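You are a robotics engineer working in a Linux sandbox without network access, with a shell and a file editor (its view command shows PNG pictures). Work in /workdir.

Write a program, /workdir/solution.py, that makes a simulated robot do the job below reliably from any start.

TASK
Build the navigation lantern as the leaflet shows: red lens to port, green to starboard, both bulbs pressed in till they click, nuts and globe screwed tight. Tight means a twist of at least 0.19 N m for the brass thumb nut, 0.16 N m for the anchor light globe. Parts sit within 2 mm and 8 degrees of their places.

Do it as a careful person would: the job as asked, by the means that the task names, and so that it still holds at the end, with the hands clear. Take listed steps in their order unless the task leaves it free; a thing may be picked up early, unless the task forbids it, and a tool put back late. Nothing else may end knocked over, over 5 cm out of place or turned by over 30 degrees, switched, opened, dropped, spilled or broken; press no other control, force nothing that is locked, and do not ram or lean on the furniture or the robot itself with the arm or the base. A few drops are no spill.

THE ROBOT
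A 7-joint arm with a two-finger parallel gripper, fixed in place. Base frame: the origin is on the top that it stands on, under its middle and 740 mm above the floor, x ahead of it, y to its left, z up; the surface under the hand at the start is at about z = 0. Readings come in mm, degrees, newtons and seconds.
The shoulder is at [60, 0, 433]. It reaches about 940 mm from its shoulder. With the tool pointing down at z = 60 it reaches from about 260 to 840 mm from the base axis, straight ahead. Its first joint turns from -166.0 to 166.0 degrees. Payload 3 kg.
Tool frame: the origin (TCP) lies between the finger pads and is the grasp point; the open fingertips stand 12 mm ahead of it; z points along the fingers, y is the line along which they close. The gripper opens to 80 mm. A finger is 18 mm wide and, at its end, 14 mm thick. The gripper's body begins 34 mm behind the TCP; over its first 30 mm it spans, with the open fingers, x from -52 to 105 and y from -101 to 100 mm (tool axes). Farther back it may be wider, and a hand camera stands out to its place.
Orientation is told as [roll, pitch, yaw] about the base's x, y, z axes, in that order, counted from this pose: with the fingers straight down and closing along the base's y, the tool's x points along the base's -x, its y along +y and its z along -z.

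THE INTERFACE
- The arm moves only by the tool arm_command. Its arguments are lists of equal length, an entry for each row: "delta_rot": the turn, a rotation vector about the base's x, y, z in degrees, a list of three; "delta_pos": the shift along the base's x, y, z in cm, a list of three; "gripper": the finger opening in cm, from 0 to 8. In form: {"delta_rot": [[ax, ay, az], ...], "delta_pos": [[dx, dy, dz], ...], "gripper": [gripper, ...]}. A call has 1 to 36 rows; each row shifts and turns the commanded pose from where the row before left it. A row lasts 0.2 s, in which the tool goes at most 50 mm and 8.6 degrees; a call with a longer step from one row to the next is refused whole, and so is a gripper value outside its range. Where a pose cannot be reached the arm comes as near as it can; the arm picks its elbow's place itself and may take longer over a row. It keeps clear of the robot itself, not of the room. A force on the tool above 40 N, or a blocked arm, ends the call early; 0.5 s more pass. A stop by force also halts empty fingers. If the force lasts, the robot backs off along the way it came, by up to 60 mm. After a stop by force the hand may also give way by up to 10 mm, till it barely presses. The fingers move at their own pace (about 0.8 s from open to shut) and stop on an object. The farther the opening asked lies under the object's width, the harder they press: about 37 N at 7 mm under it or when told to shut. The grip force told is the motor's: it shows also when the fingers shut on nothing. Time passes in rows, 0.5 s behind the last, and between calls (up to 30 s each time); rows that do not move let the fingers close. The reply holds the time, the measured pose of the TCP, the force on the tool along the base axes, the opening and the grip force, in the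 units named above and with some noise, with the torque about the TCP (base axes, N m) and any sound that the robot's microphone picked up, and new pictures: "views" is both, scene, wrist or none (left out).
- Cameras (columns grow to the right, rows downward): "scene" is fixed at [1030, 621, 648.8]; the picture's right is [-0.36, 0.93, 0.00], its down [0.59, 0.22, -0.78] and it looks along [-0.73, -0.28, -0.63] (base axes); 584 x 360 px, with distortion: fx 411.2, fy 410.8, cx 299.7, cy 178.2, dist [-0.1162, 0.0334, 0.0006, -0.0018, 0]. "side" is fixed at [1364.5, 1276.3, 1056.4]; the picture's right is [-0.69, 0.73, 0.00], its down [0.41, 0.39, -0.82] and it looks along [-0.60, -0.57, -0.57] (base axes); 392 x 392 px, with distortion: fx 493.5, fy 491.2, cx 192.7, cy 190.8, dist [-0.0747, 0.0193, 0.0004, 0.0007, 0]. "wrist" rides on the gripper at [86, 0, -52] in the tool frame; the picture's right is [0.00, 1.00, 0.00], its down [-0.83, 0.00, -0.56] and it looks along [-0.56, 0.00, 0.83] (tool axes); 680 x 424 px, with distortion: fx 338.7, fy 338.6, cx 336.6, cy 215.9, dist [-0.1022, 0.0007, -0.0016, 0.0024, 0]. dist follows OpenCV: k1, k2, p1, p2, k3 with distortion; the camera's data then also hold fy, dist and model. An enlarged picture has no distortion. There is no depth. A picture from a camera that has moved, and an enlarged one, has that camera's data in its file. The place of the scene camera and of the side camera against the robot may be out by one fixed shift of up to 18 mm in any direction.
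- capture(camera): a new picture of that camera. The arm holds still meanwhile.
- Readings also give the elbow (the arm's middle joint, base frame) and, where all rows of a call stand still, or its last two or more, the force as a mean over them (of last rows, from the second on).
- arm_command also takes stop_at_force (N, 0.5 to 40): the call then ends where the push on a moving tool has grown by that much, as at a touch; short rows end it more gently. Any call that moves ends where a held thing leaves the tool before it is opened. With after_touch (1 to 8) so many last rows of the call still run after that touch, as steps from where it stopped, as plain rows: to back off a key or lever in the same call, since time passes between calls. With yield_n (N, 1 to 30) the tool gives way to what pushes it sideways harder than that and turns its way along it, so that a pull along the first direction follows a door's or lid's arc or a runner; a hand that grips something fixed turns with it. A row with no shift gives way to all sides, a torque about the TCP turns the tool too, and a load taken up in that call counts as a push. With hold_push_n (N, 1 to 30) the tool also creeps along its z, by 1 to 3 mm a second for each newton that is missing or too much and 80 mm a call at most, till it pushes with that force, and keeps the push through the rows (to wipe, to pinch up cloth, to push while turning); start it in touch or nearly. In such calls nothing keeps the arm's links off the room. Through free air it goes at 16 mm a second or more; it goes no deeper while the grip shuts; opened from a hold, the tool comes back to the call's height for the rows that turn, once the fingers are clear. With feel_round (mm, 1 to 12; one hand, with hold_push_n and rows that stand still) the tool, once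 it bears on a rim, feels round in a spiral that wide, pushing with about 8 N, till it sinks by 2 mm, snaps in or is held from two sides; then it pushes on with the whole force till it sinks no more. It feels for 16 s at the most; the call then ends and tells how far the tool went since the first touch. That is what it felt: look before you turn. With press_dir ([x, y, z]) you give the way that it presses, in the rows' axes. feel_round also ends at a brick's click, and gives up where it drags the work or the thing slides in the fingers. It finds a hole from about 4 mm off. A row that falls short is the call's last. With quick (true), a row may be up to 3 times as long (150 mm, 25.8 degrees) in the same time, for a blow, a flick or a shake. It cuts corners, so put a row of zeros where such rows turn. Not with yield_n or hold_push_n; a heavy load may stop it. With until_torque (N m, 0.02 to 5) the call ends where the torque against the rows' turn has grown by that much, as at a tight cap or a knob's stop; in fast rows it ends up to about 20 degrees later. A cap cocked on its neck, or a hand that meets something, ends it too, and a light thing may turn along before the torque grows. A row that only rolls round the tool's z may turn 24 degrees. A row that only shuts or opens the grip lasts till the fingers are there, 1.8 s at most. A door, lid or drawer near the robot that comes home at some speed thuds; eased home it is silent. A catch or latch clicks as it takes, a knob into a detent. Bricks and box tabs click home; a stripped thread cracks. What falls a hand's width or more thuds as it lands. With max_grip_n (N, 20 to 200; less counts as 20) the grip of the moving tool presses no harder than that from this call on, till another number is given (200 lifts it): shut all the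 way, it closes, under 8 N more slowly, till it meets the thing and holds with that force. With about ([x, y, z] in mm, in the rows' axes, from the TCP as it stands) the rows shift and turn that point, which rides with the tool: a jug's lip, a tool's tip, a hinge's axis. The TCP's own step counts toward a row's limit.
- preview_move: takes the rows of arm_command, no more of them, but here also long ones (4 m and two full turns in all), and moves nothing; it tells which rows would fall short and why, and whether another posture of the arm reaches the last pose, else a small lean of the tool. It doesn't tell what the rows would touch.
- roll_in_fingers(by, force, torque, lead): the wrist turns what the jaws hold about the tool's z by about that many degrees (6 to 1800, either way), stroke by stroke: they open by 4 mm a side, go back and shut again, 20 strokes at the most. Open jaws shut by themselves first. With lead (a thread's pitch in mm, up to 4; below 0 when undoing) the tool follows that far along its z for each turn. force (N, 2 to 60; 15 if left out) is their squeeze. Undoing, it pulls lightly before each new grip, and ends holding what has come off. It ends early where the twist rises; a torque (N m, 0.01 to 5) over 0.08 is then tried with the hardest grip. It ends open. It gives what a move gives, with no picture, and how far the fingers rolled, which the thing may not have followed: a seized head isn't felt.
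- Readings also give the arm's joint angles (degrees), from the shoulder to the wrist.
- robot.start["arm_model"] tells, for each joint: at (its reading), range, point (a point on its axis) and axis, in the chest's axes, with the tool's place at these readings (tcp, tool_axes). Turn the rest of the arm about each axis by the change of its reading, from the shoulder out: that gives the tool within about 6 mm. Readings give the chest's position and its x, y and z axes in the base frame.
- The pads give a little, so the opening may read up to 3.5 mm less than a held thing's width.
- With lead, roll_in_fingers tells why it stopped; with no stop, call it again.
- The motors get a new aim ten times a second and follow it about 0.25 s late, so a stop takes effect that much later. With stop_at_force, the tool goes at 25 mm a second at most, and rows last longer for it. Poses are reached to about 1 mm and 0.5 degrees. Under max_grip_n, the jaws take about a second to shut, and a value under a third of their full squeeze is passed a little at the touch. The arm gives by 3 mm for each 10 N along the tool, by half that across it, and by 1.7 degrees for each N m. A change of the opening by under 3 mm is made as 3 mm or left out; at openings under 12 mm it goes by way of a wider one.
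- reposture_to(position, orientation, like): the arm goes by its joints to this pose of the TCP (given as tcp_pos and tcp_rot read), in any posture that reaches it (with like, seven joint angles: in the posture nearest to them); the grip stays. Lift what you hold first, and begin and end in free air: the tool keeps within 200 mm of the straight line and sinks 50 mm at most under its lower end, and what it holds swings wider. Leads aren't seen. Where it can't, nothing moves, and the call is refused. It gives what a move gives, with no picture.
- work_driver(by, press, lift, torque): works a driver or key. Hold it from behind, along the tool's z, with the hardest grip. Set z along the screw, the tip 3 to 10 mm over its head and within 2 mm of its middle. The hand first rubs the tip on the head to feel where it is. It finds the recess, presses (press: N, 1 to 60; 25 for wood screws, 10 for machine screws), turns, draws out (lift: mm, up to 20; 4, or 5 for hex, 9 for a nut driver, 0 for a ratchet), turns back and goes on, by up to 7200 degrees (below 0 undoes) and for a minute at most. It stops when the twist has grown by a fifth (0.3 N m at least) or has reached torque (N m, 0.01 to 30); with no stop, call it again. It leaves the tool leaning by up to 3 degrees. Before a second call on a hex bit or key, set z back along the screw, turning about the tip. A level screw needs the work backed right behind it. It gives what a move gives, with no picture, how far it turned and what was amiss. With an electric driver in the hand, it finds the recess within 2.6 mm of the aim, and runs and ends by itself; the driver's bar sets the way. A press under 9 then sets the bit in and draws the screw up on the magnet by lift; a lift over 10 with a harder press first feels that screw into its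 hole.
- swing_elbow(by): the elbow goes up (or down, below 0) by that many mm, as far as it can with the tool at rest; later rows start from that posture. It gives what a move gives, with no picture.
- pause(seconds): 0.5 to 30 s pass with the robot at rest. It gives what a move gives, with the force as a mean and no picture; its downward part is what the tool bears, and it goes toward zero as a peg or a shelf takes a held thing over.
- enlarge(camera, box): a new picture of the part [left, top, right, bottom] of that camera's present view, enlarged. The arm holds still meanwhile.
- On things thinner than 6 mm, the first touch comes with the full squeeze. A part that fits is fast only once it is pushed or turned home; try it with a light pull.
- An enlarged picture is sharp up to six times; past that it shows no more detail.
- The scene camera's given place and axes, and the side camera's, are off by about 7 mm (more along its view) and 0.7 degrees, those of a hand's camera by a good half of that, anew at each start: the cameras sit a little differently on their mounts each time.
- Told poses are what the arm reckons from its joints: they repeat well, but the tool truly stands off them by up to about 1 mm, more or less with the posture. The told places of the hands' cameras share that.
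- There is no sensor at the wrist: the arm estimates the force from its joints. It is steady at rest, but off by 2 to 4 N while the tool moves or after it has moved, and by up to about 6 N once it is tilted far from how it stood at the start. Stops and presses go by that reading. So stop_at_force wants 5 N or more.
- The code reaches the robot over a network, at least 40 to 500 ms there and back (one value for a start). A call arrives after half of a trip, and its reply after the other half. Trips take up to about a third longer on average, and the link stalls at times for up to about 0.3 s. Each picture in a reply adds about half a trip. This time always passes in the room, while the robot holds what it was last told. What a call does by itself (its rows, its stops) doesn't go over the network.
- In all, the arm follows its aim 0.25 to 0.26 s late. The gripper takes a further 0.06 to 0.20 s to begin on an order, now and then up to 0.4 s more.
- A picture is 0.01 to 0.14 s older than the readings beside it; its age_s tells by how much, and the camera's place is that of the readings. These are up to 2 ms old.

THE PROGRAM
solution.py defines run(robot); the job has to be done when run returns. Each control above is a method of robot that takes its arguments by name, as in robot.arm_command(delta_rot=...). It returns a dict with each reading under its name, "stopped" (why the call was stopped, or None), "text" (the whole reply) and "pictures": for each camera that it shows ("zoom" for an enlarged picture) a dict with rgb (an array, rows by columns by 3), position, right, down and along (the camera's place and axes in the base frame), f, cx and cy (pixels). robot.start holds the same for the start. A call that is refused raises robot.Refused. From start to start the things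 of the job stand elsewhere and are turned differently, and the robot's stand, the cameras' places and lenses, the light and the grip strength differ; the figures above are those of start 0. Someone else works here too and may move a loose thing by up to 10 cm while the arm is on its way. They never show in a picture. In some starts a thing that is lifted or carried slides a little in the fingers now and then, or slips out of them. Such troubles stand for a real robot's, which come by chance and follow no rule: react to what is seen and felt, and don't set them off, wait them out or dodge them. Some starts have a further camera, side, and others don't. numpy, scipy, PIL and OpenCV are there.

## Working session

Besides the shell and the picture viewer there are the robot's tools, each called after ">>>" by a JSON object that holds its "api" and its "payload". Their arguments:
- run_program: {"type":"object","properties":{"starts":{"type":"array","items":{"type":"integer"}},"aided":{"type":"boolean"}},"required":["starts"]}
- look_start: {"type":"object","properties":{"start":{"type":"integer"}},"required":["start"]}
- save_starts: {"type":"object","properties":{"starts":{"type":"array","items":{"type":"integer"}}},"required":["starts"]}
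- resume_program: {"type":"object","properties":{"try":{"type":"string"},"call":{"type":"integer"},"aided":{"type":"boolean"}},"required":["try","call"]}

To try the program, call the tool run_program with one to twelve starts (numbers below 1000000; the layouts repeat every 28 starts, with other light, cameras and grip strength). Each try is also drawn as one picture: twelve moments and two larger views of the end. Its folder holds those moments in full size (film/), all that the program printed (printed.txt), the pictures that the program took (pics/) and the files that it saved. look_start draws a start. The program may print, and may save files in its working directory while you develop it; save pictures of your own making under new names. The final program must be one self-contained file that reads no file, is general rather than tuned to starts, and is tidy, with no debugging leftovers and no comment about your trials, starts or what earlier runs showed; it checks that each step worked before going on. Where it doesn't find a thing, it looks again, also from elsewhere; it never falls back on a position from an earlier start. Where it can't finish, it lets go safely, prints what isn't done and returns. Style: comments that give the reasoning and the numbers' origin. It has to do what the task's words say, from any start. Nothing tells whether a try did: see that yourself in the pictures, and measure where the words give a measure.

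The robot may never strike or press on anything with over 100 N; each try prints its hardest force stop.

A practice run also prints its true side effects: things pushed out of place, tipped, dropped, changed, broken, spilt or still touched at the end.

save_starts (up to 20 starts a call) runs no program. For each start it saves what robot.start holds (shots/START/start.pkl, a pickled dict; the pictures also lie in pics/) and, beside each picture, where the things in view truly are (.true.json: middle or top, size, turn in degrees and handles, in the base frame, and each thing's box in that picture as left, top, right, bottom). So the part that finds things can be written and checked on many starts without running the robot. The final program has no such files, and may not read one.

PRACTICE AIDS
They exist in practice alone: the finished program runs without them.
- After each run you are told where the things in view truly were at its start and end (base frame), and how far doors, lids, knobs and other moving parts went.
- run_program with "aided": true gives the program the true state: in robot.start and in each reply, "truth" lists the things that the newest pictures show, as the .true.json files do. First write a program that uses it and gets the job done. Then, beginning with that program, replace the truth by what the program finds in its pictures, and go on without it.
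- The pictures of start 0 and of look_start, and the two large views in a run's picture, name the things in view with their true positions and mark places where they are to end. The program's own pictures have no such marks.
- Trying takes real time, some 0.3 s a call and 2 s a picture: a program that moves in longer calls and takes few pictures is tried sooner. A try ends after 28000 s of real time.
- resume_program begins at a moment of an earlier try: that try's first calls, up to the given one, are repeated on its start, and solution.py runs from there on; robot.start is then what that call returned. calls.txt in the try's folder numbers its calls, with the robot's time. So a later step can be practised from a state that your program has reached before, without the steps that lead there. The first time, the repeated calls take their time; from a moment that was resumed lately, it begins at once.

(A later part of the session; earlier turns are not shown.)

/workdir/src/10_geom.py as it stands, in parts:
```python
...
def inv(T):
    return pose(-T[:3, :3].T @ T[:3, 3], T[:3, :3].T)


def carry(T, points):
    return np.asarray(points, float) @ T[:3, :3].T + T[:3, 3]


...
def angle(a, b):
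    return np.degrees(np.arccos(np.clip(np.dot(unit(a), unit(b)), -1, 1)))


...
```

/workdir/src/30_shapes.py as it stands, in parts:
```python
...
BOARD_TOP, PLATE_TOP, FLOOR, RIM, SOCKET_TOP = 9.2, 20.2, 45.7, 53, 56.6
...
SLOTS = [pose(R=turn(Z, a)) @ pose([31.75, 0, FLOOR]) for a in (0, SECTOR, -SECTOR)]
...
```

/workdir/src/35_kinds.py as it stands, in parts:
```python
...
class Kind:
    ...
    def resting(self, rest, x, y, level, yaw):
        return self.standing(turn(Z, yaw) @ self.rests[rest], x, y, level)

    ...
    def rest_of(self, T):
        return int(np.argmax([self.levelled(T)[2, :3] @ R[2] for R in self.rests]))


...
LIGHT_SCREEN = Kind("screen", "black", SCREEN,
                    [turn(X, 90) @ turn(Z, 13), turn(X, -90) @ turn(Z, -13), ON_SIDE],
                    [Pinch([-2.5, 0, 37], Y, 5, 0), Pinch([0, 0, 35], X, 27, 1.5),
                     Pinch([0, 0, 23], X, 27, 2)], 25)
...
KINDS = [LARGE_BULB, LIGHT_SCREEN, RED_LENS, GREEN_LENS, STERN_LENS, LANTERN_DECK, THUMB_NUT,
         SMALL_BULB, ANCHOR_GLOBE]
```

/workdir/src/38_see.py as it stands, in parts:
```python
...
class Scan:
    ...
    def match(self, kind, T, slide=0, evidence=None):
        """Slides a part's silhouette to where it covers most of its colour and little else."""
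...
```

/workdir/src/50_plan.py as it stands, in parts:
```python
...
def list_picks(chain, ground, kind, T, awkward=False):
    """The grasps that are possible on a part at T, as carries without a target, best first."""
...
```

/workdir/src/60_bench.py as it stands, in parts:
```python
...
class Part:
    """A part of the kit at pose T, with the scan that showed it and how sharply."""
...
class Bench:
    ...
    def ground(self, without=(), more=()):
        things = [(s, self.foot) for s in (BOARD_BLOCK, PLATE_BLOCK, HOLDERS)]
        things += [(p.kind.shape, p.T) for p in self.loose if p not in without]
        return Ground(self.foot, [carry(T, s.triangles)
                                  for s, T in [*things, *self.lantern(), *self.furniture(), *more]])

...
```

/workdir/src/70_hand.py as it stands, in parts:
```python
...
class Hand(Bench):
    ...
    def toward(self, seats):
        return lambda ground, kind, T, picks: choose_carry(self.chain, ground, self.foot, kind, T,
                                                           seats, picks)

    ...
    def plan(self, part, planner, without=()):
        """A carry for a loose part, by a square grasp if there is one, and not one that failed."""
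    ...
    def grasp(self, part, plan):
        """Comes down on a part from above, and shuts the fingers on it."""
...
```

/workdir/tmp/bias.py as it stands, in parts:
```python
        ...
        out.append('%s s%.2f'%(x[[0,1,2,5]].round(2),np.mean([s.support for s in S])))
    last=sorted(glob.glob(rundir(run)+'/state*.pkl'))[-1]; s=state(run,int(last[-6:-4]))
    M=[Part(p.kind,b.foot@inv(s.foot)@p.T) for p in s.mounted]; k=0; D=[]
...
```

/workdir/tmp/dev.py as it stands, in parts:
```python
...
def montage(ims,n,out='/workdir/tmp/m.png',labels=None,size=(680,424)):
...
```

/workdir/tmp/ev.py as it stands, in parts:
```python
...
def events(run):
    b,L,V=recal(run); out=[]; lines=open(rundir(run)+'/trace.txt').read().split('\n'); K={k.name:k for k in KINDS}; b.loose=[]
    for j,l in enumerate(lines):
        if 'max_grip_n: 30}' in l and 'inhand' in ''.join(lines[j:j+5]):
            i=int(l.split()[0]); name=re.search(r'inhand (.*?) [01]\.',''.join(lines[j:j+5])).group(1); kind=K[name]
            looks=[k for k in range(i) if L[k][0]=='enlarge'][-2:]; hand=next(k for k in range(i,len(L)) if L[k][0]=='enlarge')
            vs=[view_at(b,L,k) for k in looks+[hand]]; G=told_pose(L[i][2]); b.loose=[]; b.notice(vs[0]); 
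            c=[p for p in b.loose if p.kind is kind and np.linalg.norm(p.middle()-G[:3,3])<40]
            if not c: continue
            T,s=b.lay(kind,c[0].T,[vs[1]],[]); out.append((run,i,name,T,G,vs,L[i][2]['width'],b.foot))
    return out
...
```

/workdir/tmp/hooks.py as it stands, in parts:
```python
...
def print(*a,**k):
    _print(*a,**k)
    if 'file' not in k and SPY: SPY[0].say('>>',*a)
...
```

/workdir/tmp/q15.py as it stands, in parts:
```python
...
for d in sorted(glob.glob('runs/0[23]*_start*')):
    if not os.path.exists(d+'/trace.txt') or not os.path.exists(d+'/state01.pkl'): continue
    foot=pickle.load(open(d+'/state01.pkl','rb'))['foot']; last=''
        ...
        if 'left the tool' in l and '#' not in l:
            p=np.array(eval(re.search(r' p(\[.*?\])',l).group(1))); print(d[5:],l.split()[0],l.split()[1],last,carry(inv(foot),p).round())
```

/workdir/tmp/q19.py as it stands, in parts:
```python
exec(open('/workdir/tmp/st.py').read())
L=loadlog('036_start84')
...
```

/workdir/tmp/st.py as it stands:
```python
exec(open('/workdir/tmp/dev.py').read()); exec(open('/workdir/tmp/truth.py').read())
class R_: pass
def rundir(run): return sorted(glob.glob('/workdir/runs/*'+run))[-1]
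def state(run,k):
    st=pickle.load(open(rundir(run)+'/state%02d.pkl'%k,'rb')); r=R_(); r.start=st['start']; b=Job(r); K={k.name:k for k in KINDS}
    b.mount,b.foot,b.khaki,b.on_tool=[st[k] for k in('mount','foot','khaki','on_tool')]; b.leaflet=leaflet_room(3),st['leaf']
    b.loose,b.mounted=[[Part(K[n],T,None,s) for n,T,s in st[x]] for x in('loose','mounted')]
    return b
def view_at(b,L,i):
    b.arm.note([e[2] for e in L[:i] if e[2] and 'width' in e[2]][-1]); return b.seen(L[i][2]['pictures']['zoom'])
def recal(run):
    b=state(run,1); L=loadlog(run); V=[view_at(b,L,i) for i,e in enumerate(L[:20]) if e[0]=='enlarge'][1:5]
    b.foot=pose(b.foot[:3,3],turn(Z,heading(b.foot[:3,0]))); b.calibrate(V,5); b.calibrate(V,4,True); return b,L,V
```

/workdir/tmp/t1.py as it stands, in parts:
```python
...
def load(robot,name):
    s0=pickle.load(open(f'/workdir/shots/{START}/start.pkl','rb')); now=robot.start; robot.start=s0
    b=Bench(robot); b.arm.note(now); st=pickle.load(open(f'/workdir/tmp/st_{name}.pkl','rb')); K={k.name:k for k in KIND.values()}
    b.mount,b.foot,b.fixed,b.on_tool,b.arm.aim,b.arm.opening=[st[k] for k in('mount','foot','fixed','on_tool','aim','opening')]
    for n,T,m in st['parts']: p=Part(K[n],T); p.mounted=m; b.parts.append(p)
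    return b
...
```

View /workdir/tmp/m.png

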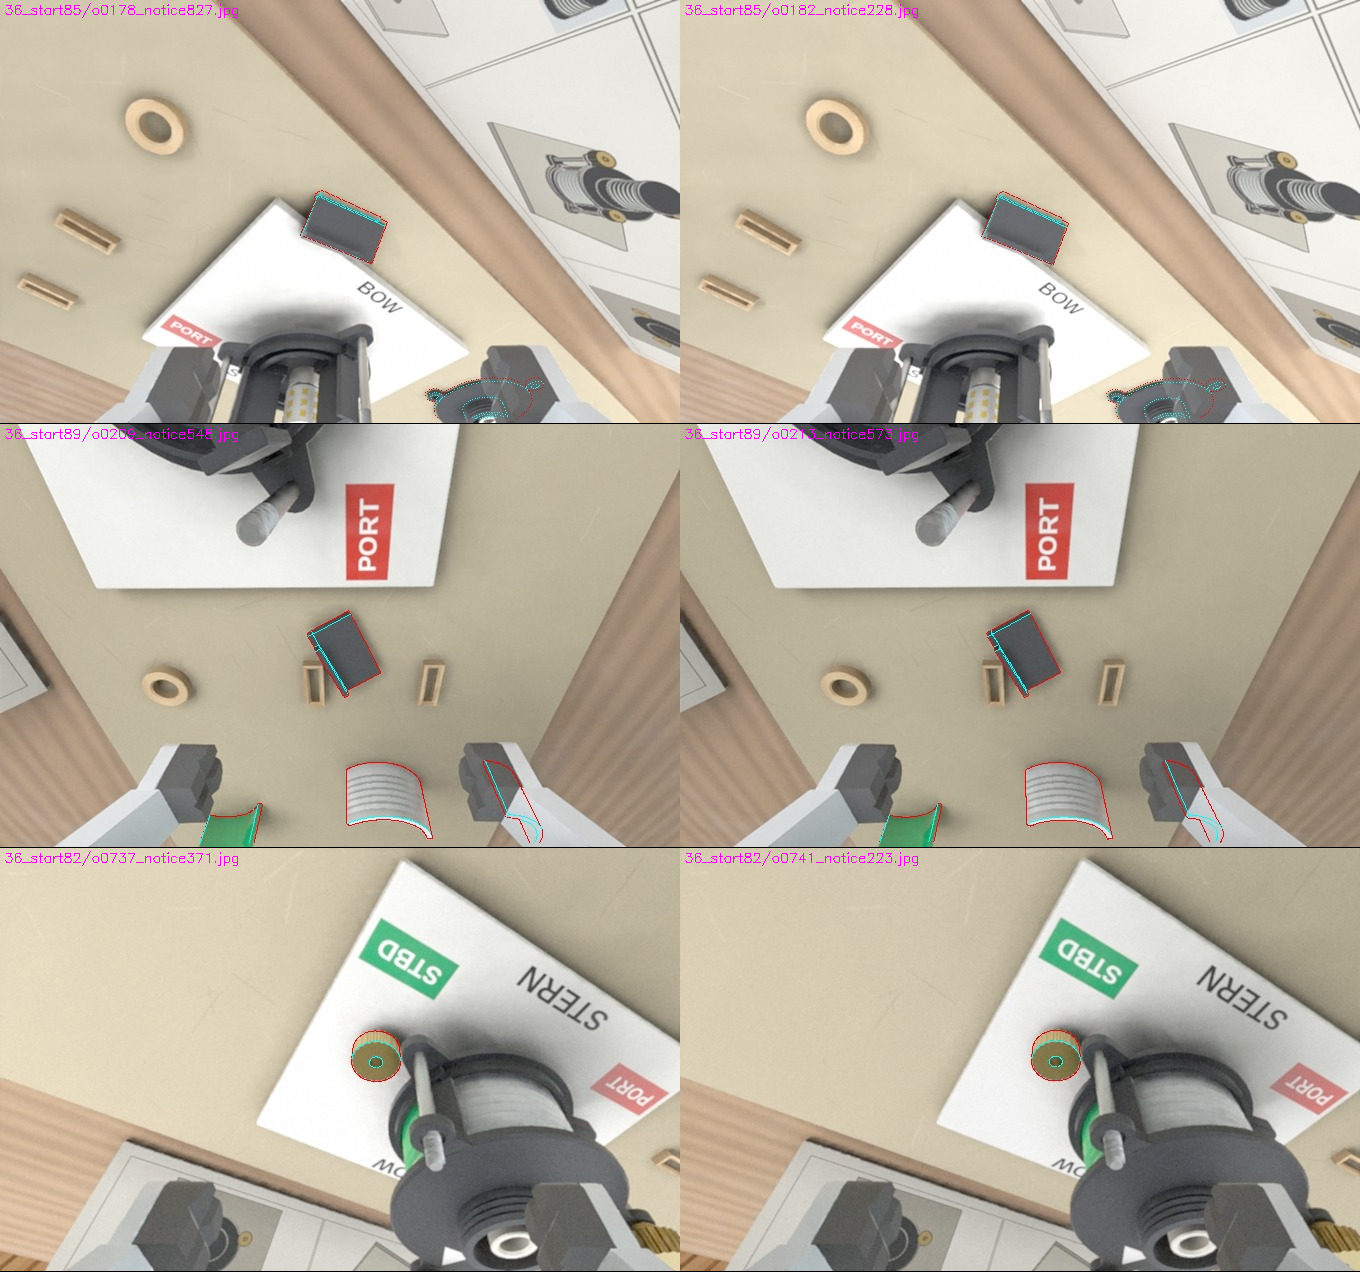

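```bash
cd /workdir; cat > tmp/q21.py <<'E'
exec(open('/workdir/tmp/st.py').read())
import re,os
for d in sorted(glob.glob('/workdir/runs/0[23]*')):
    f=d+'/trace.txt'
    if not os.path.exists(f): continue
    S=sorted(glob.glob(d+'/state*.pkl'))
    if not S: continue
    try: foot=pickle.load(open(S[0],'rb'))['foot']
    except Exception as e: continue
    T=open(f).read().split('\n')
    for i,l in enumerate(T):
        m=re.search(r'Trouble: the (.*) has left the fingers',l)
        if m and not any('DROPPED' in x for x in T[i-12:i]):
            name=m.group(1)
            # last pick position
            pick=[x for x in T[:i] if 'max_grip_n: 30' in x][-1]; p=np.array(eval(re.search(r' p(\[.*?\])',pick).group(1)))
            calls=[x for x in T[T.index(pick):i] if re.match(r'\d',x) and ' w' in x]
            w=[float(re.search(r' w([\d.]+)',x).group(1)) for x in calls]
            k=next((j for j,v in enumerate(w) if v<0.6*w[0] or v<2),-1)
            t=[float(re.search(r' t(\d+)',x).group(1)) for x in calls]
            land=next((re.search(name+r' r(\d) (\[.*?\])',x) for x in T[i:] if 'notice' in x and re.search(name+r' r(\d) (\[.*?\])',x)),None)
            to=np.array(eval(re.search(r' p(\[.*?\])',calls[k]).group(1)))
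            print(d[-11:],name,'from',carry(inv(foot),p).round(),'call',k,calls[k].split()[1][:6],'dt',t[k-1]-t[0],t[k]-t[0],'at',carry(inv(foot),to).round(),'land',land and (land.group(1),carry(inv(foot),np.array(eval(land.group(2)))).round()))
E
python tmp/q21.py
```

```text
Traceback (most recent call last):
  File "/workdir/tmp/q21.py", line 18, in <module>
    w=[float(re.search(r' w([\d.]+)',x).group(1)) for x in calls]
             ^^^^^^^^^^^^^^^^^^^^^^^^^^^^^^^^
AttributeError: 'NoneType' object has no attribute 'group'
```

```bash
cd /workdir; sed -i "s/if re.match(r'\\\\d',x) and ' w' in x\]/if re.match(r'\\\\d',x) and re.search(r' w[\\\\d.]+ g',x)]/" tmp/q21.py; python tmp/q21.py
```

```text
/029_start6 globe from [ -71. -322.   53.] call 4 arm_co dt 5.0 7.0 at [ -83. -254.  190.] land ('0', array([ -75., -288.,   34.]))
/029_start6 globe from [ -75. -288.   53.] call 5 pause dt 7.0 8.0 at [-48. -80. 176.] land ('0', array([-106., -196.,   35.]))
033_start59 red lens from [ 19. 292.  22.] call 6 arm_co dt 8.0 10.0 at [100. 239. 126.] land ('2', array([106., 263.,  16.]))
```

```bash
cd /workdir; ls runs | sed 's/_.*//' | uniq -c | tr '\n' ' '; echo; grep -h "Trouble" runs/0[23][0-5]*/printed.txt runs/02[6-9]*/printed.txt | sed 's/[0-9.]//g' | sort | uniq -c | sort -rn | cut -c1-200 | head -30
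```

```text
      1 002       1 004       1 005       1 006       2 007       1 008       1 009       1 010       1 011       1 012       1 013       1 014       1 015       1 016       1 017       1 018       1 019       1 020       4 021      10 022       2 023       1 024       4 025       2 026       1 027       1 028       4 029       8 030       4 031       8 032      12 033      12 034       6 035      10 036 
     28 Trouble: no free way to the next pose
     20 Trouble:  is not a number from  to 
     13 Trouble: the nut does not get tight
     12 Trouble: no place to put the red lens down
     11 Trouble: stopped on the way up: row  (row : the arm would meet the robot's body; short by  mm and  degrees)
     10 Trouble: the hand can't get at the red lens
      9 Trouble: no stern lens is to be seen
      8 Trouble: the green lens never came to stand where it can be taken
      6 Trouble: the hand can't get at the large bulb
      6 Trouble: the fingers did not shut on the nut
      6 Trouble: stopped on the way: the held thing left the tool; the commanded pose is now the measured one
      5 Trouble: the nut is no longer as it was seen
      5 Trouble: the hand can't get at the nut
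      5 Trouble: stopped on the way up: stopped in row : the held thing left the tool; the commanded pose is now the measured one
      3 Trouble: stopped on the way: stopped in row : the held thing left the tool; the commanded pose is now the measured one
      3 Trouble: stopped on the way: row  (row : the arm would meet the robot's body; short by  mm and  degrees)
      2 Trouble: the globe has left the fingers
      2 Trouble: the globe does not go into its place
      1 Trouble: the screen is no longer as it was seen
      1 Trouble: the screen does not stay down in its place
      1 Trouble: the screen does not go into its place
      1 Trouble: the red lens is no longer as it was seen
      1 Trouble: the red lens has left the fingers
      1 Trouble: the nut does not run down its stud
      1 Trouble: the large bulb is no longer as it was seen
      1 Trouble: the green lens does not go into its place
      1 Trouble: the fingers did not shut on the large bulb
      1 Trouble: the arm can't go there: it found no way there; nothing moved
      1 Trouble: stopped on the way: none is free
      1 Trouble: stopped on the way: None
```

```bash
cd /workdir; sed -i "s/m=re.search(r'Trouble: the (.\*) has left the fingers',l)/m=re.search(r'Trouble: .*(has left the fingers|left the tool)',l)/; s/name=m.group(1)/name=re.search(r'plan [\\\\d.]+s (.*) cost',[x for x in T[:i] if '# plan' in x and 'cost' in x][-1]).group(1)/" tmp/q21.py; python tmp/q21.py
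```

```text
/029_start6 globe from [ -71. -322.   53.] call -1 repost dt 3.0 5.0 at [ -83. -250.  130.] land ('0', array([ -74., -288.,   34.]))
/029_start6 globe from [ -71. -322.   53.] call 4 arm_co dt 5.0 7.0 at [ -83. -254.  190.] land ('0', array([ -75., -288.,   34.]))
/029_start6 globe from [ -75. -288.   53.] call -1 repost dt 5.0 7.0 at [-47. -76. 177.] land ('0', array([-110., -200.,   34.]))
/029_start6 globe from [ -75. -288.   53.] call 5 pause dt 7.0 8.0 at [-48. -80. 176.] land ('0', array([-106., -196.,   35.]))
/030_start9 stern lens from [-12. 352.  45.] call 4 repost dt 4.0 7.0 at [-60. 235. 152.] land ('0', array([-63., 237.,  32.]))
032_start16 nut from [ -74. -227.   25.] call 3 repost dt 3.0 6.0 at [ -25. -222.   84.] land ('0', array([-130., -297.,   16.]))
/032_start3 nut from [-110. -267.   25.] call 1 arm_co dt 0.0 2.0 at [-110. -266.   84.] land ('0', array([-111., -266.,   16.]))
/032_start3 nut from [-157. -300.   25.] call 1 arm_co dt 0.0 1.0 at [-157. -300.   84.] land ('0', array([-111., -267.,   16.]))
033_start56 large bulb from [118.  31.  23.] call 1 arm_co dt 0.0 2.0 at [118.  31.  83.] land ('1', array([138.,  29.,  21.]))
033_start56 small bulb from [ -82. -191.   40.] call 1 arm_co dt 0.0 2.0 at [ -81. -191.  100.] land ('0', array([ -80., -192.,   28.]))
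033_start59 red lens from [ 19. 292.  22.] call -1 arm_co dt 7.0 8.0 at [100. 239.  66.] land ('2', array([104., 261.,  16.]))
033_start59 red lens from [ 19. 292.  22.] call 6 arm_co dt 8.0 10.0 at [100. 239. 126.] land ('2', array([106., 263.,  16.]))
033_start62 nut from [ -40. -241.   24.] call 3 arm_co dt 3.0 5.0 at [ -40. -241.  130.] land ('0', array([-120., -387.,   16.]))
033_start67 nut from [-149. -217.   25.] call 1 arm_co dt 0.0 2.0 at [-148. -218.   79.] land ('0', array([ -93., -385.,   16.]))
034_start69 large bulb from [-17. 130.  35.] call 4 repost dt 6.0 7.0 at [-11. 141. 109.] land ('1', array([ 40., 222.,  21.]))
034_start69 stern lens from [-178.  338.   45.] call 4 repost dt 4.0 8.0 at [-45. 108. 156.] land None
034_start76 stern lens from [-67. 271.  45.] call 3 arm_co dt 3.0 4.0 at [-68. 271. 150.] land ('1', array([-79., 205.,  19.]))
036_start86 deck from [  40. -200.   29.] call 4 repost dt 4.0 6.0 at [  7. -14. 139.] land ('0', array([ 93., -84.,  29.]))
```

```bash
cd /workdir; n=$(grep -n "met something" runs/036_start87/trace.txt | head -1 | cut -d: -f1); sed -n "$((n-42)),$((n+22))p" runs/036_start87/trace.txt | grep -v "pause\|enlarge" | cut -c1-220
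```

```text
273 arm_command {n: 4,d: [0.0,0.0,60.0],r: [0.0,0.0,0.0],g: 0.0} -> t467 p[384.0,75.2,81.3] r[0.1,0.0,1.7] F[-0.9,-0.2,-0.2] M[0.11,-0.08,-0.37] w27.4 g29.4  
   # inhand screen 0.51/195 [  0.4  -0.4  -0.4 -10.2   0.5   1.5] w 27.4 SLID
   # REPLAN False [389.7,115.2,13.2]
276 arm_command {n: 1,d: [0.0,0.0,15.0],r: [0.0,0.0,0.0],g: 0.0} -> t470 p[384.0,75.3,95.4] r[0.1,0.0,1.7] F[0.2,0.8,-0.3] M[0.09,0.1,-0.24] w27.4 g28.7  
277 reposture_to {position: [360.0,116.8,93.5],orientation: [-0.0,20.0,0.0]} -> t472 p[360.2,116.5,93.0] r[0.0,20.2,0.1] F[-1.2,0.0,-0.7] M[0.1,-0.14,-0.23] w27.4 g29.5  
278 arm_command {n: 1,d: [0.0,0.0,-30.0],r: [0.0,0.0,0.0],g: 0.0} -> t473 p[360.0,116.6,62.9] r[0.0,20.1,0.2] F[-1.7,0.1,1.4] M[0.04,-0.22,-0.13] w27.4 g29.0  
   # inhand screen 0.97/179 [-0.   0.1 -0.  -1.7 -0.2 -1.5] w 27.4 
281 arm_command {n: 15,d: [0.0,0.0,-36.4],r: [0.0,0.0,0.0],g: 0.0,stop_at_force: 6} -> t478 p[360.1,117.2,30.0] r[0.0,20.1,0.2] F[-1.6,0.9,-0.5] M[-0.02,-0.01,-0.24] w27.2 g28.9 stopped in row 15: the force on the tool c
282 arm_command {n: 1,d: [0.0,0.0,0.0],r: [0.0,0.0,0.0],g: 35.4} -> t479 p[360.1,117.2,30.0] r[0.0,20.1,0.2] F[-1.6,0.9,-0.3] M[-0.01,-0.02,-0.23] w35.2 g0.0  mean force: [-1.58, 0.86, -0.38]
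283 arm_command {n: 4,d: [0.0,0.0,60.0],r: [0.0,0.0,0.0],g: 35.4} -> t480 p[359.6,116.5,89.7] r[0.0,20.1,0.1] F[-2.0,0.9,0.4] M[0.04,-0.08,-0.22] w35.2 g0.1  
284 reposture_to {position: [373.5,115.0,127.4],orientation: [0.0,15.0,0.0]} -> t482 p[373.7,115.1,127.7] r[0.0,14.8,0.1] F[-0.9,-0.2,0.8] M[0.11,-0.04,-0.33] w35.2 g0.1  
285 arm_command {n: 1,d: [0.0,0.0,0.0],r: [0.0,0.0,0.0],g: 80.0} -> t483 p[373.7,115.1,127.5] r[0.0,14.8,0.1] F[-0.9,-0.2,1.0] M[0.11,-0.05,-0.33] w79.8 g0.1  mean force: [-0.93, -0.2, 1.0]
   # notice 1.3s ['screen r2 [366.5,115.2,14.2] s1.9', 'stern lens r0 [317.4,170.5,31.3] s2.1'] gone ['stern lens', 'screen']
   # plan 0.2s screen None
   # plan 0.2s screen None
   # plan 0.2s screen None
   # plan 0.1s screen cost 13.8 final False w27 o42 T1 tilt 8>42 to [402.2,62.3,11.4] r2
288 reposture_to {position: [354.2,115.0,81.9],orientation: [0.1,7.5,0.9]} -> t488 p[354.3,115.0,81.9] r[0.2,7.5,0.7] F[-0.7,1.2,0.9] M[0.05,-0.01,0.02] w79.8 g0.2  
   # notice 1.4s ['screen r2 [366.5,115.3,14.1] s4.3'] gone ['screen']
291 arm_command {n: 1,d: [0.0,0.0,0.0],r: [0.0,0.0,0.0],g: 41.7} -> t492 p[354.3,115.1,81.8] r[0.1,7.5,0.7] F[-0.7,1.2,1.0] M[0.05,-0.02,0.03] w41.8 g0.0  mean force: [-0.69, 1.13, 0.95]
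292 arm_command {n: 19,d: [-0.0,0.1,-61.5],r: [-0.0,0.1,0.1],g: 41.7,stop_at_force: 8} -> t497 p[355.1,114.9,21.8] r[0.0,7.8,1.0] F[-2.4,-0.7,1.0] M[0.08,-0.3,0.01] w41.8 g0.0 stopped in row 19: the force on the tool cha
293 arm_command {n: 1,d: [0.0,0.0,0.0],r: [0.0,0.0,0.0],g: 0.0,max_grip_n: 30} -> t499 p[354.1,115.0,22.0] r[0.0,7.8,1.1] F[-2.0,0.3,0.8] M[0.03,-0.26,-0.12] w27.4 g28.8  mean force: [-2.05, 0.16, 0.91]
294 arm_command {n: 4,d: [0.0,0.0,60.0],r: [-0.0,0.0,-0.0],g: 0.0} -> t500 p[353.7,114.8,82.3] r[0.0,7.8,1.1] F[-1.8,0.9,-0.5] M[-0.1,-0.22,-0.22] w27.4 g28.3  
   # inhand screen 0.43/184 [  2.6   0.3   3.5   0.5 -49.5   8.6] w 27.4 SLID
   # REPLAN False [392.0,48.7,30.5]
297 arm_command {n: 1,d: [0.0,0.0,30.0],r: [0.0,0.0,0.0],g: 0.0} -> t503 p[354.0,115.1,111.9] r[-0.1,7.7,1.0] F[-0.1,-0.2,-0.3] M[0.16,0.11,-0.24] w27.4 g28.4  
298 reposture_to {position: [374.4,75.0,90.6],orientation: [-0.0,40.0,-45.0]} -> t505 p[374.6,74.6,90.1] r[-0.1,40.3,-45.0] F[-1.7,0.8,1.8] M[-0.11,-0.12,-0.13] w27.4 g28.5  
299 arm_command {n: 1,d: [0.0,0.0,-30.0],r: [0.0,0.0,0.0],g: 0.0} -> t506 p[374.7,75.1,60.2] r[0.0,40.2,-44.9] F[-2.7,0.0,1.6] M[0.01,-0.18,-0.11] w27.4 g28.4  
   # inhand screen 0.94/103 [ 0.2 -0.   0.   0.1 -1.4  0.3] w 27.4 
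302 arm_command {n: 15,d: [0.0,0.0,-36.4],r: [0.0,0.0,0.0],g: 0.0,stop_at_force: 6} -> t510 p[373.9,75.5,36.7] r[-0.1,40.2,-44.9] F[-2.0,0.3,1.2] M[0.01,-0.19,-0.12] w26.9 g27.7 stopped in row 9: the force on the tool ch
   # >> Trouble: the screen met something above the board
303 arm_command {n: 4,d: [0.0,0.0,60.0],r: [0.0,0.0,0.0],g: 0.0} -> t511 p[374.3,75.0,97.3] r[-0.1,40.1,-44.9] F[-1.2,-0.1,0.7] M[0.09,-0.13,-0.26] w26.4 g26.2  
   # notice 0.4s [] gone []
   # inhand screen 0.93/102 [ 1.3  0.6 -0.3 -1.4  8.  -7.1] w 26.4 SLID
   # REPLAN False [393.3,99.0,23.3]
308 reposture_to {position: [373.8,122.8,87.1],orientation: [-0.0,40.0,-45.0]} -> t516 p[373.6,123.2,87.5] r[0.0,40.0,-44.9] F[-1.5,0.5,1.4] M[-0.07,-0.29,-0.19] w26.4 g25.7  
309 arm_command {n: 1,d: [0.0,0.0,-30.0],r: [0.0,0.0,0.0],g: 0.0} -> t517 p[374.0,122.5,56.9] r[0.0,40.1,-44.9] F[-2.2,0.5,0.9] M[-0.08,-0.17,-0.15] w26.4 g25.9  
   # inhand screen 0.94/94 [ 0.  -0.  -0.1 -0.2 -0.  -0.2] w 26.4 
312 arm_command {n: 15,d: [0.0,0.0,-36.4],r: [0.0,0.0,0.0],g: 0.0,stop_at_force: 6} -> t521 p[373.7,122.5,35.5] r[0.0,40.0,-45.0] F[-1.4,-0.1,0.8] M[0.09,-0.08,-0.17] w26.6 g26.1 stopped in row 8: the force on the tool c
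   # >> Trouble: the screen met something above the board
313 arm_command {n: 4,d: [0.0,0.0,60.0],r: [0.0,0.0,0.0],g: 0.0} -> t522 p[373.4,122.8,95.8] r[-0.1,40.0,-44.9] F[-1.9,0.5,0.9] M[0.04,-0.25,-0.25] w26.6 g26.4  
   # notice 0.4s [] gone []
   # inhand screen 0.94/96 [ 0.1  0.1  0.1 -0.3  0.1 -0.2] w 26.6 
```

```bash
cd /workdir; grep "#" runs/036_start87/trace.txt | awk '/STATE 3/{p=1} p' | grep -v "foot \[" | head -70 | cut -c1-170; python - <<'E'
exec(open('/workdir/tmp/dev.py').read())
fs=[f for f in sorted(glob.glob('/workdir/runs/036_start87/o0[23]*')) if 274<=int(f.split('/o')[-1][:4])<=311]
fs=[f for f in fs if int(f.split('/o')[-1][:4]) in (275,280,290,296,301,311)]
montage([cv2.imread(f) for f in fs],2,labels=[f[-20:] for f in fs])
E
```

```text
   # STATE 3 call 216
   # notice 0.2s [] gone []
   # notice 1.9s ['screen r2 [470.7,-84.7,10.2] s1.8'] gone ['screen', 'screen']
   # plan 0.2s screen None
   # plan 0.2s screen None
   # plan 0.1s screen None
   # plan 0.2s screen cost 15.3 final False w27 o40 T1 tilt 10>20 to [441.4,36.0,16.0] r2
   # notice 2.0s ['screen r2 [471.9,-84.2,10.2] s3.1'] gone ['screen']
   # inhand screen 0.99/193 [-0.5  0.6 -0.1 -0.2 -0.8  0.4] w 26.2 
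   # inhand screen 1.00/193 [-0.5  0.6 -0.1 -0.2 -0.8  0.3] w 26.2 
   # notice 0.8s ['screen r2 [416.8,34.1,14.4] s1.6'] gone ['screen']
   # plan 0.2s screen None
   # plan 0.2s screen None
   # plan 0.2s screen None
   # plan 0.1s screen cost 11.6 final False w27 o42 T1 tilt 0>24 to [420.0,75.9,13.7] r2
   # notice 1.2s ['screen r2 [417.2,34.1,14.1] s4.2'] gone ['screen']
   # inhand screen 0.52/197 [ 0.2 -0.3 -0.4 -8.7  0.2  1.5] w 27.4 SLID
   # REPLAN False [419.9,75.3,12.9]
   # inhand screen 0.96/219 [-0.  -0.2 -0.1 -3.5 -0.  -1.9] w 27.4 SLID
   # notice 0.8s ['screen r2 [396.0,75.8,14.2] s1.9'] gone ['screen']
   # plan 0.2s screen None
   # plan 0.2s screen None
   # plan 0.2s screen None
   # plan 0.1s screen cost 11.6 final False w27 o42 T1 tilt 0>24 to [383.5,100.7,13.7] r2
   # notice 1.4s ['screen r2 [396.2,75.6,14.1] s4.2'] gone ['screen']
   # inhand screen 0.51/195 [  0.4  -0.4  -0.4 -10.2   0.5   1.5] w 27.4 SLID
   # REPLAN False [389.7,115.2,13.2]
   # inhand screen 0.97/179 [-0.   0.1 -0.  -1.7 -0.2 -1.5] w 27.4 
   # notice 1.3s ['screen r2 [366.5,115.2,14.2] s1.9', 'stern lens r0 [317.4,170.5,31.3] s2.1'] gone ['stern lens', 'screen']
   # plan 0.2s screen None
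   # plan 0.2s screen None
   # plan 0.2s screen None
   # plan 0.1s screen cost 13.8 final False w27 o42 T1 tilt 8>42 to [402.2,62.3,11.4] r2
   # notice 1.4s ['screen r2 [366.5,115.3,14.1] s4.3'] gone ['screen']
   # inhand screen 0.43/184 [  2.6   0.3   3.5   0.5 -49.5   8.6] w 27.4 SLID
   # REPLAN False [392.0,48.7,30.5]
   # inhand screen 0.94/103 [ 0.2 -0.   0.   0.1 -1.4  0.3] w 27.4 
   # >> Trouble: the screen met something above the board
   # notice 0.4s [] gone []
   # inhand screen 0.93/102 [ 1.3  0.6 -0.3 -1.4  8.  -7.1] w 26.4 SLID
   # REPLAN False [393.3,99.0,23.3]
   # inhand screen 0.94/94 [ 0.  -0.  -0.1 -0.2 -0.  -0.2] w 26.4 
   # >> Trouble: the screen met something above the board
   # notice 0.4s [] gone []
   # inhand screen 0.94/96 [ 0.1  0.1  0.1 -0.3  0.1 -0.2] w 26.6 
   # REPLAN False [393.5,48.9,23.1]
   # inhand screen 0.95/95 [ 0.1  0.1  0.1 -0.3  0.1 -0.3] w 26.6 
   # >> Trouble: the screen met something above the board
   # notice 0.4s [] gone []
   # inhand screen 0.95/95 [ 0.2  0.1  0.1 -0.3  0.1 -0.2] w 26.6 
   # REPLAN False [393.3,98.9,23.1]
   # inhand screen 0.94/95 [ 0.2  0.1  0.1 -0.3  0.1 -0.2] w 26.6 
   # >> Trouble: the screen met something above the board
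   # notice 0.4s [] gone []
   # inhand screen 0.95/95 [ 0.2  0.1  0.1 -0.3  0.1 -0.1] w 26.6 
   # REPLAN False [423.4,59.1,23.1]
   # inhand screen 0.94/95 [ 0.2  0.1  0.2 -0.3  0.1 -0.2] w 26.6 
   # >> Trouble: the screen met something above the board
   # notice 0.4s [] gone []
   # inhand screen 0.94/95 [ 0.2  0.1  0.1 -0.3  0.2 -0.1] w 26.6 
   # REPLAN False [423.2,109.0,23.1]
   # inhand screen 0.95/95 [ 0.2  0.1  0.2 -0.3  0.2 -0.2] w 26.6 
   # >> Trouble: the screen met something above the board
   # notice 0.4s [] gone []
   # inhand screen 0.95/95 [ 0.2  0.   0.1 -0.2  0.2 -0.1] w 26.6 
   # REPLAN False [383.3,78.9,23.0]
   # inhand screen 0.95/95 [ 0.2  0.1  0.2 -0.3  0.2 -0.1] w 26.6 
   # >> Trouble: the screen met something above the board
   # notice 0.4s [] gone []
   # inhand screen 0.95/95 [ 0.3  0.1  0.2 -0.3  0.2 -0.2] w 26.6 
```

View /workdir/tmp/m.png

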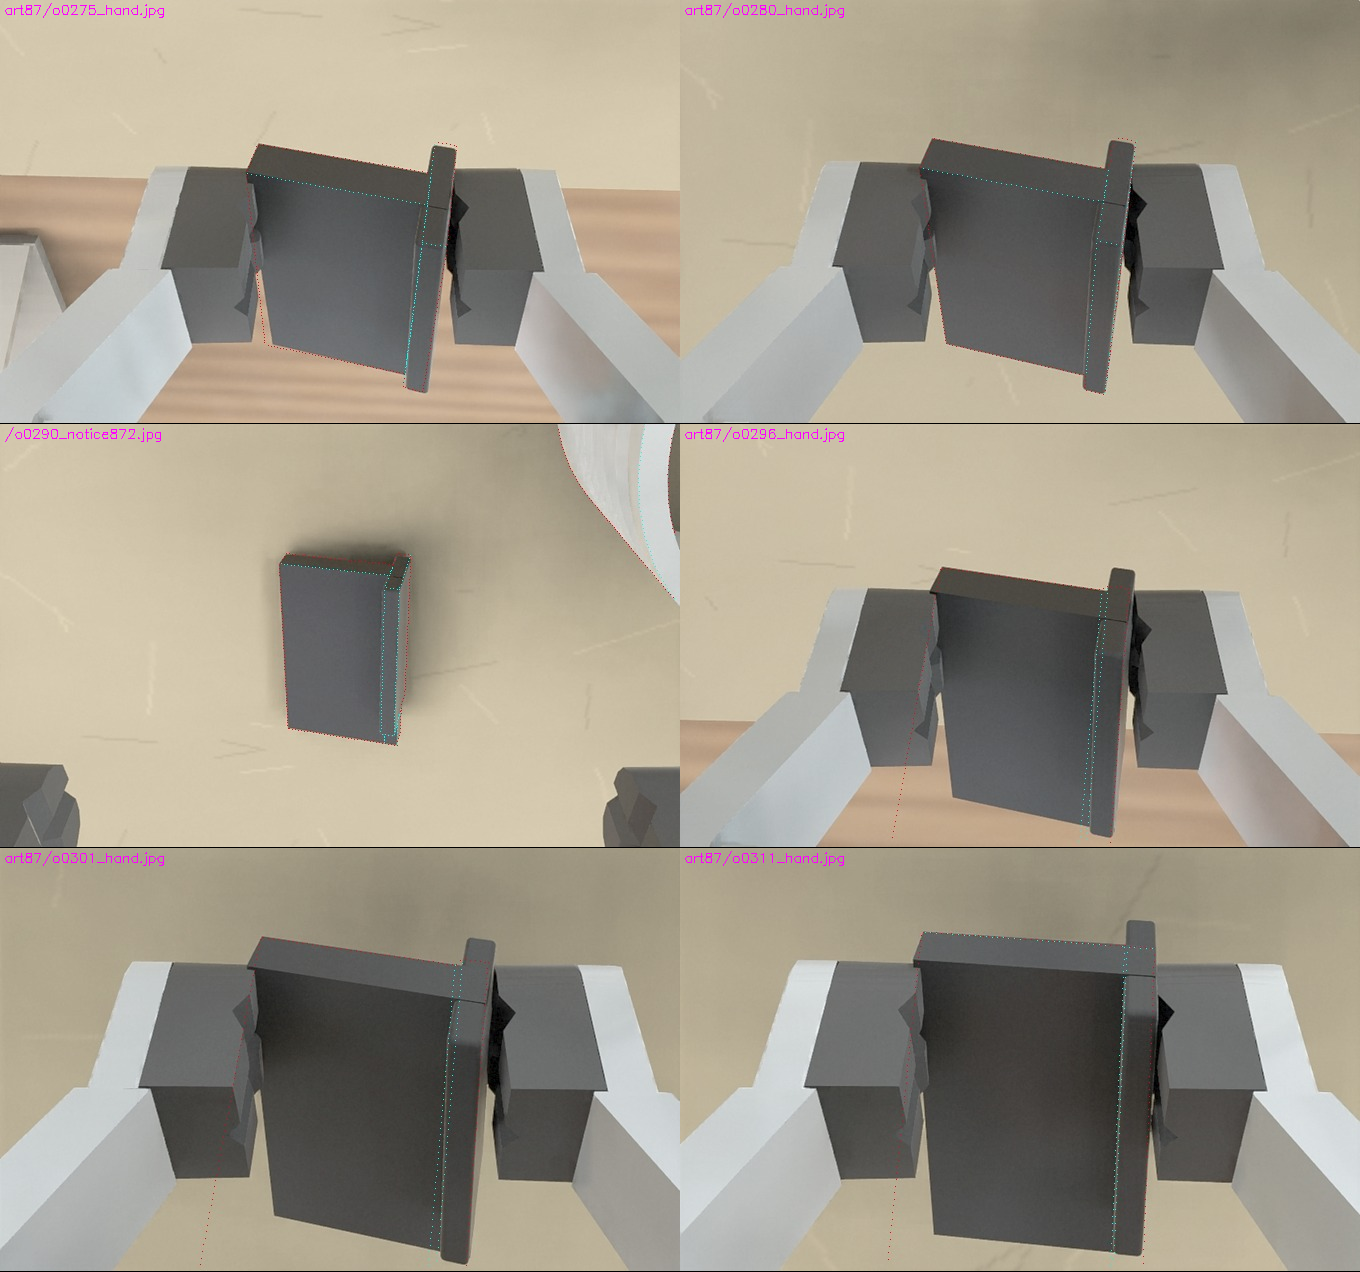

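```bash
cd /workdir; cat > tmp/q22.py <<'E'
exec(open('/workdir/tmp/st.py').read())
b=state('036_start87',3); K={k.name:k for k in KINDS}
print(b.foot.round(2))
kind=LIGHT_SCREEN; b.loose=[p for p in b.loose if p.kind is not kind]
for rest in (1,2):
  for yaw in range(0,360,30):
    T=kind.resting(rest,417,34,BOARD_TOP,yaw); part=Part(kind,T); g=b.ground()
    picks=list_picks(b.chain,g,kind,T); aw=list_picks(b.chain,g,kind,T,True)
    t=time.time(); c=b.plan(part,b.toward(b.foot@SLOTS[2][None]))
    leans=sorted({round(angle(p.grasp[:3,2],-Z)) for p in aw})
    print(rest,yaw,len(picks),len(aw),leans,c and (round(c.cost,1),kind.rest_of(c.target)),'%.1f'%(time.time()-t))
E
python tmp/q22.py
```

```text
[[   1.     -0.      0.    319.79]
 [   0.      1.     -0.   -204.44]
 [  -0.      0.      1.     -0.41]
 [   0.      0.      0.      1.  ]]
1 0 33 33 [52, 60, 68, 75, 82, 90, 105, 112, 120, 128, 135] (np.float64(17.0), 0) 0.2
1 30 39 39 [45, 52, 60, 68, 75, 90, 98, 105, 112, 120, 128, 135] (np.float64(16.5), 0) 0.3
1 60 14 14 [60, 67, 75, 90, 98] None 0.2
1 90 24 24 [52, 60, 67, 75, 82, 90, 98] (np.float64(15.5), 0) 0.3
1 120 18 18 [60, 68, 75, 90, 98] (np.float64(17.0), 0) 0.2
1 150 21 21 [45, 52, 60, 67, 75, 90, 98] (np.float64(15.2), 0) 0.3
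1 180 36 36 [45, 52, 60, 68, 75, 90, 98, 105, 112, 120, 128] (np.float64(15.2), 0) 0.3
1 210 40 40 [45, 52, 60, 68, 75, 82, 90, 105, 112, 120, 128, 135] (np.float64(15.3), 0) 0.3
1 240 15 15 [82, 90, 105, 112, 120] None 0.2
1 270 24 24 [82, 90, 105, 112, 120, 128] None 0.2
1 300 22 22 [82, 90, 105, 112, 120, 128] None 0.2
1 330 20 20 [82, 90, 105, 112, 120, 128, 135] None 0.2
2 0 36 36 [45, 52, 60, 68, 75, 90, 98, 105, 112, 120, 128] (np.float64(15.2), 0) 0.3
2 30 40 40 [45, 52, 60, 67, 75, 82, 90, 105, 112, 120, 128, 135] (np.float64(15.3), 0) 0.3
2 60 15 15 [82, 90, 105, 112, 120] None 0.2
2 90 24 24 [82, 90, 105, 112, 120, 128] None 0.2
2 120 22 22 [82, 90, 105, 112, 120, 128] None 0.2
2 150 20 20 [82, 90, 105, 112, 120, 128, 135] None 0.2
2 180 33 33 [52, 60, 67, 75, 82, 90, 105, 112, 120, 128, 135] (np.float64(16.9), 0) 0.2
2 210 39 39 [45, 52, 60, 68, 75, 90, 98, 105, 112, 120, 128, 135] (np.float64(16.5), 0) 0.3
2 240 14 14 [60, 67, 75, 90, 98] None 0.2
2 270 24 24 [52, 60, 68, 75, 82, 90, 98] (np.float64(15.5), 0) 0.3
2 300 18 18 [60, 68, 75, 90, 98] (np.float64(17.0), 0) 0.2
2 330 21 21 [45, 52, 60, 68, 75, 90, 98] (np.float64(15.2), 0) 0.3
```

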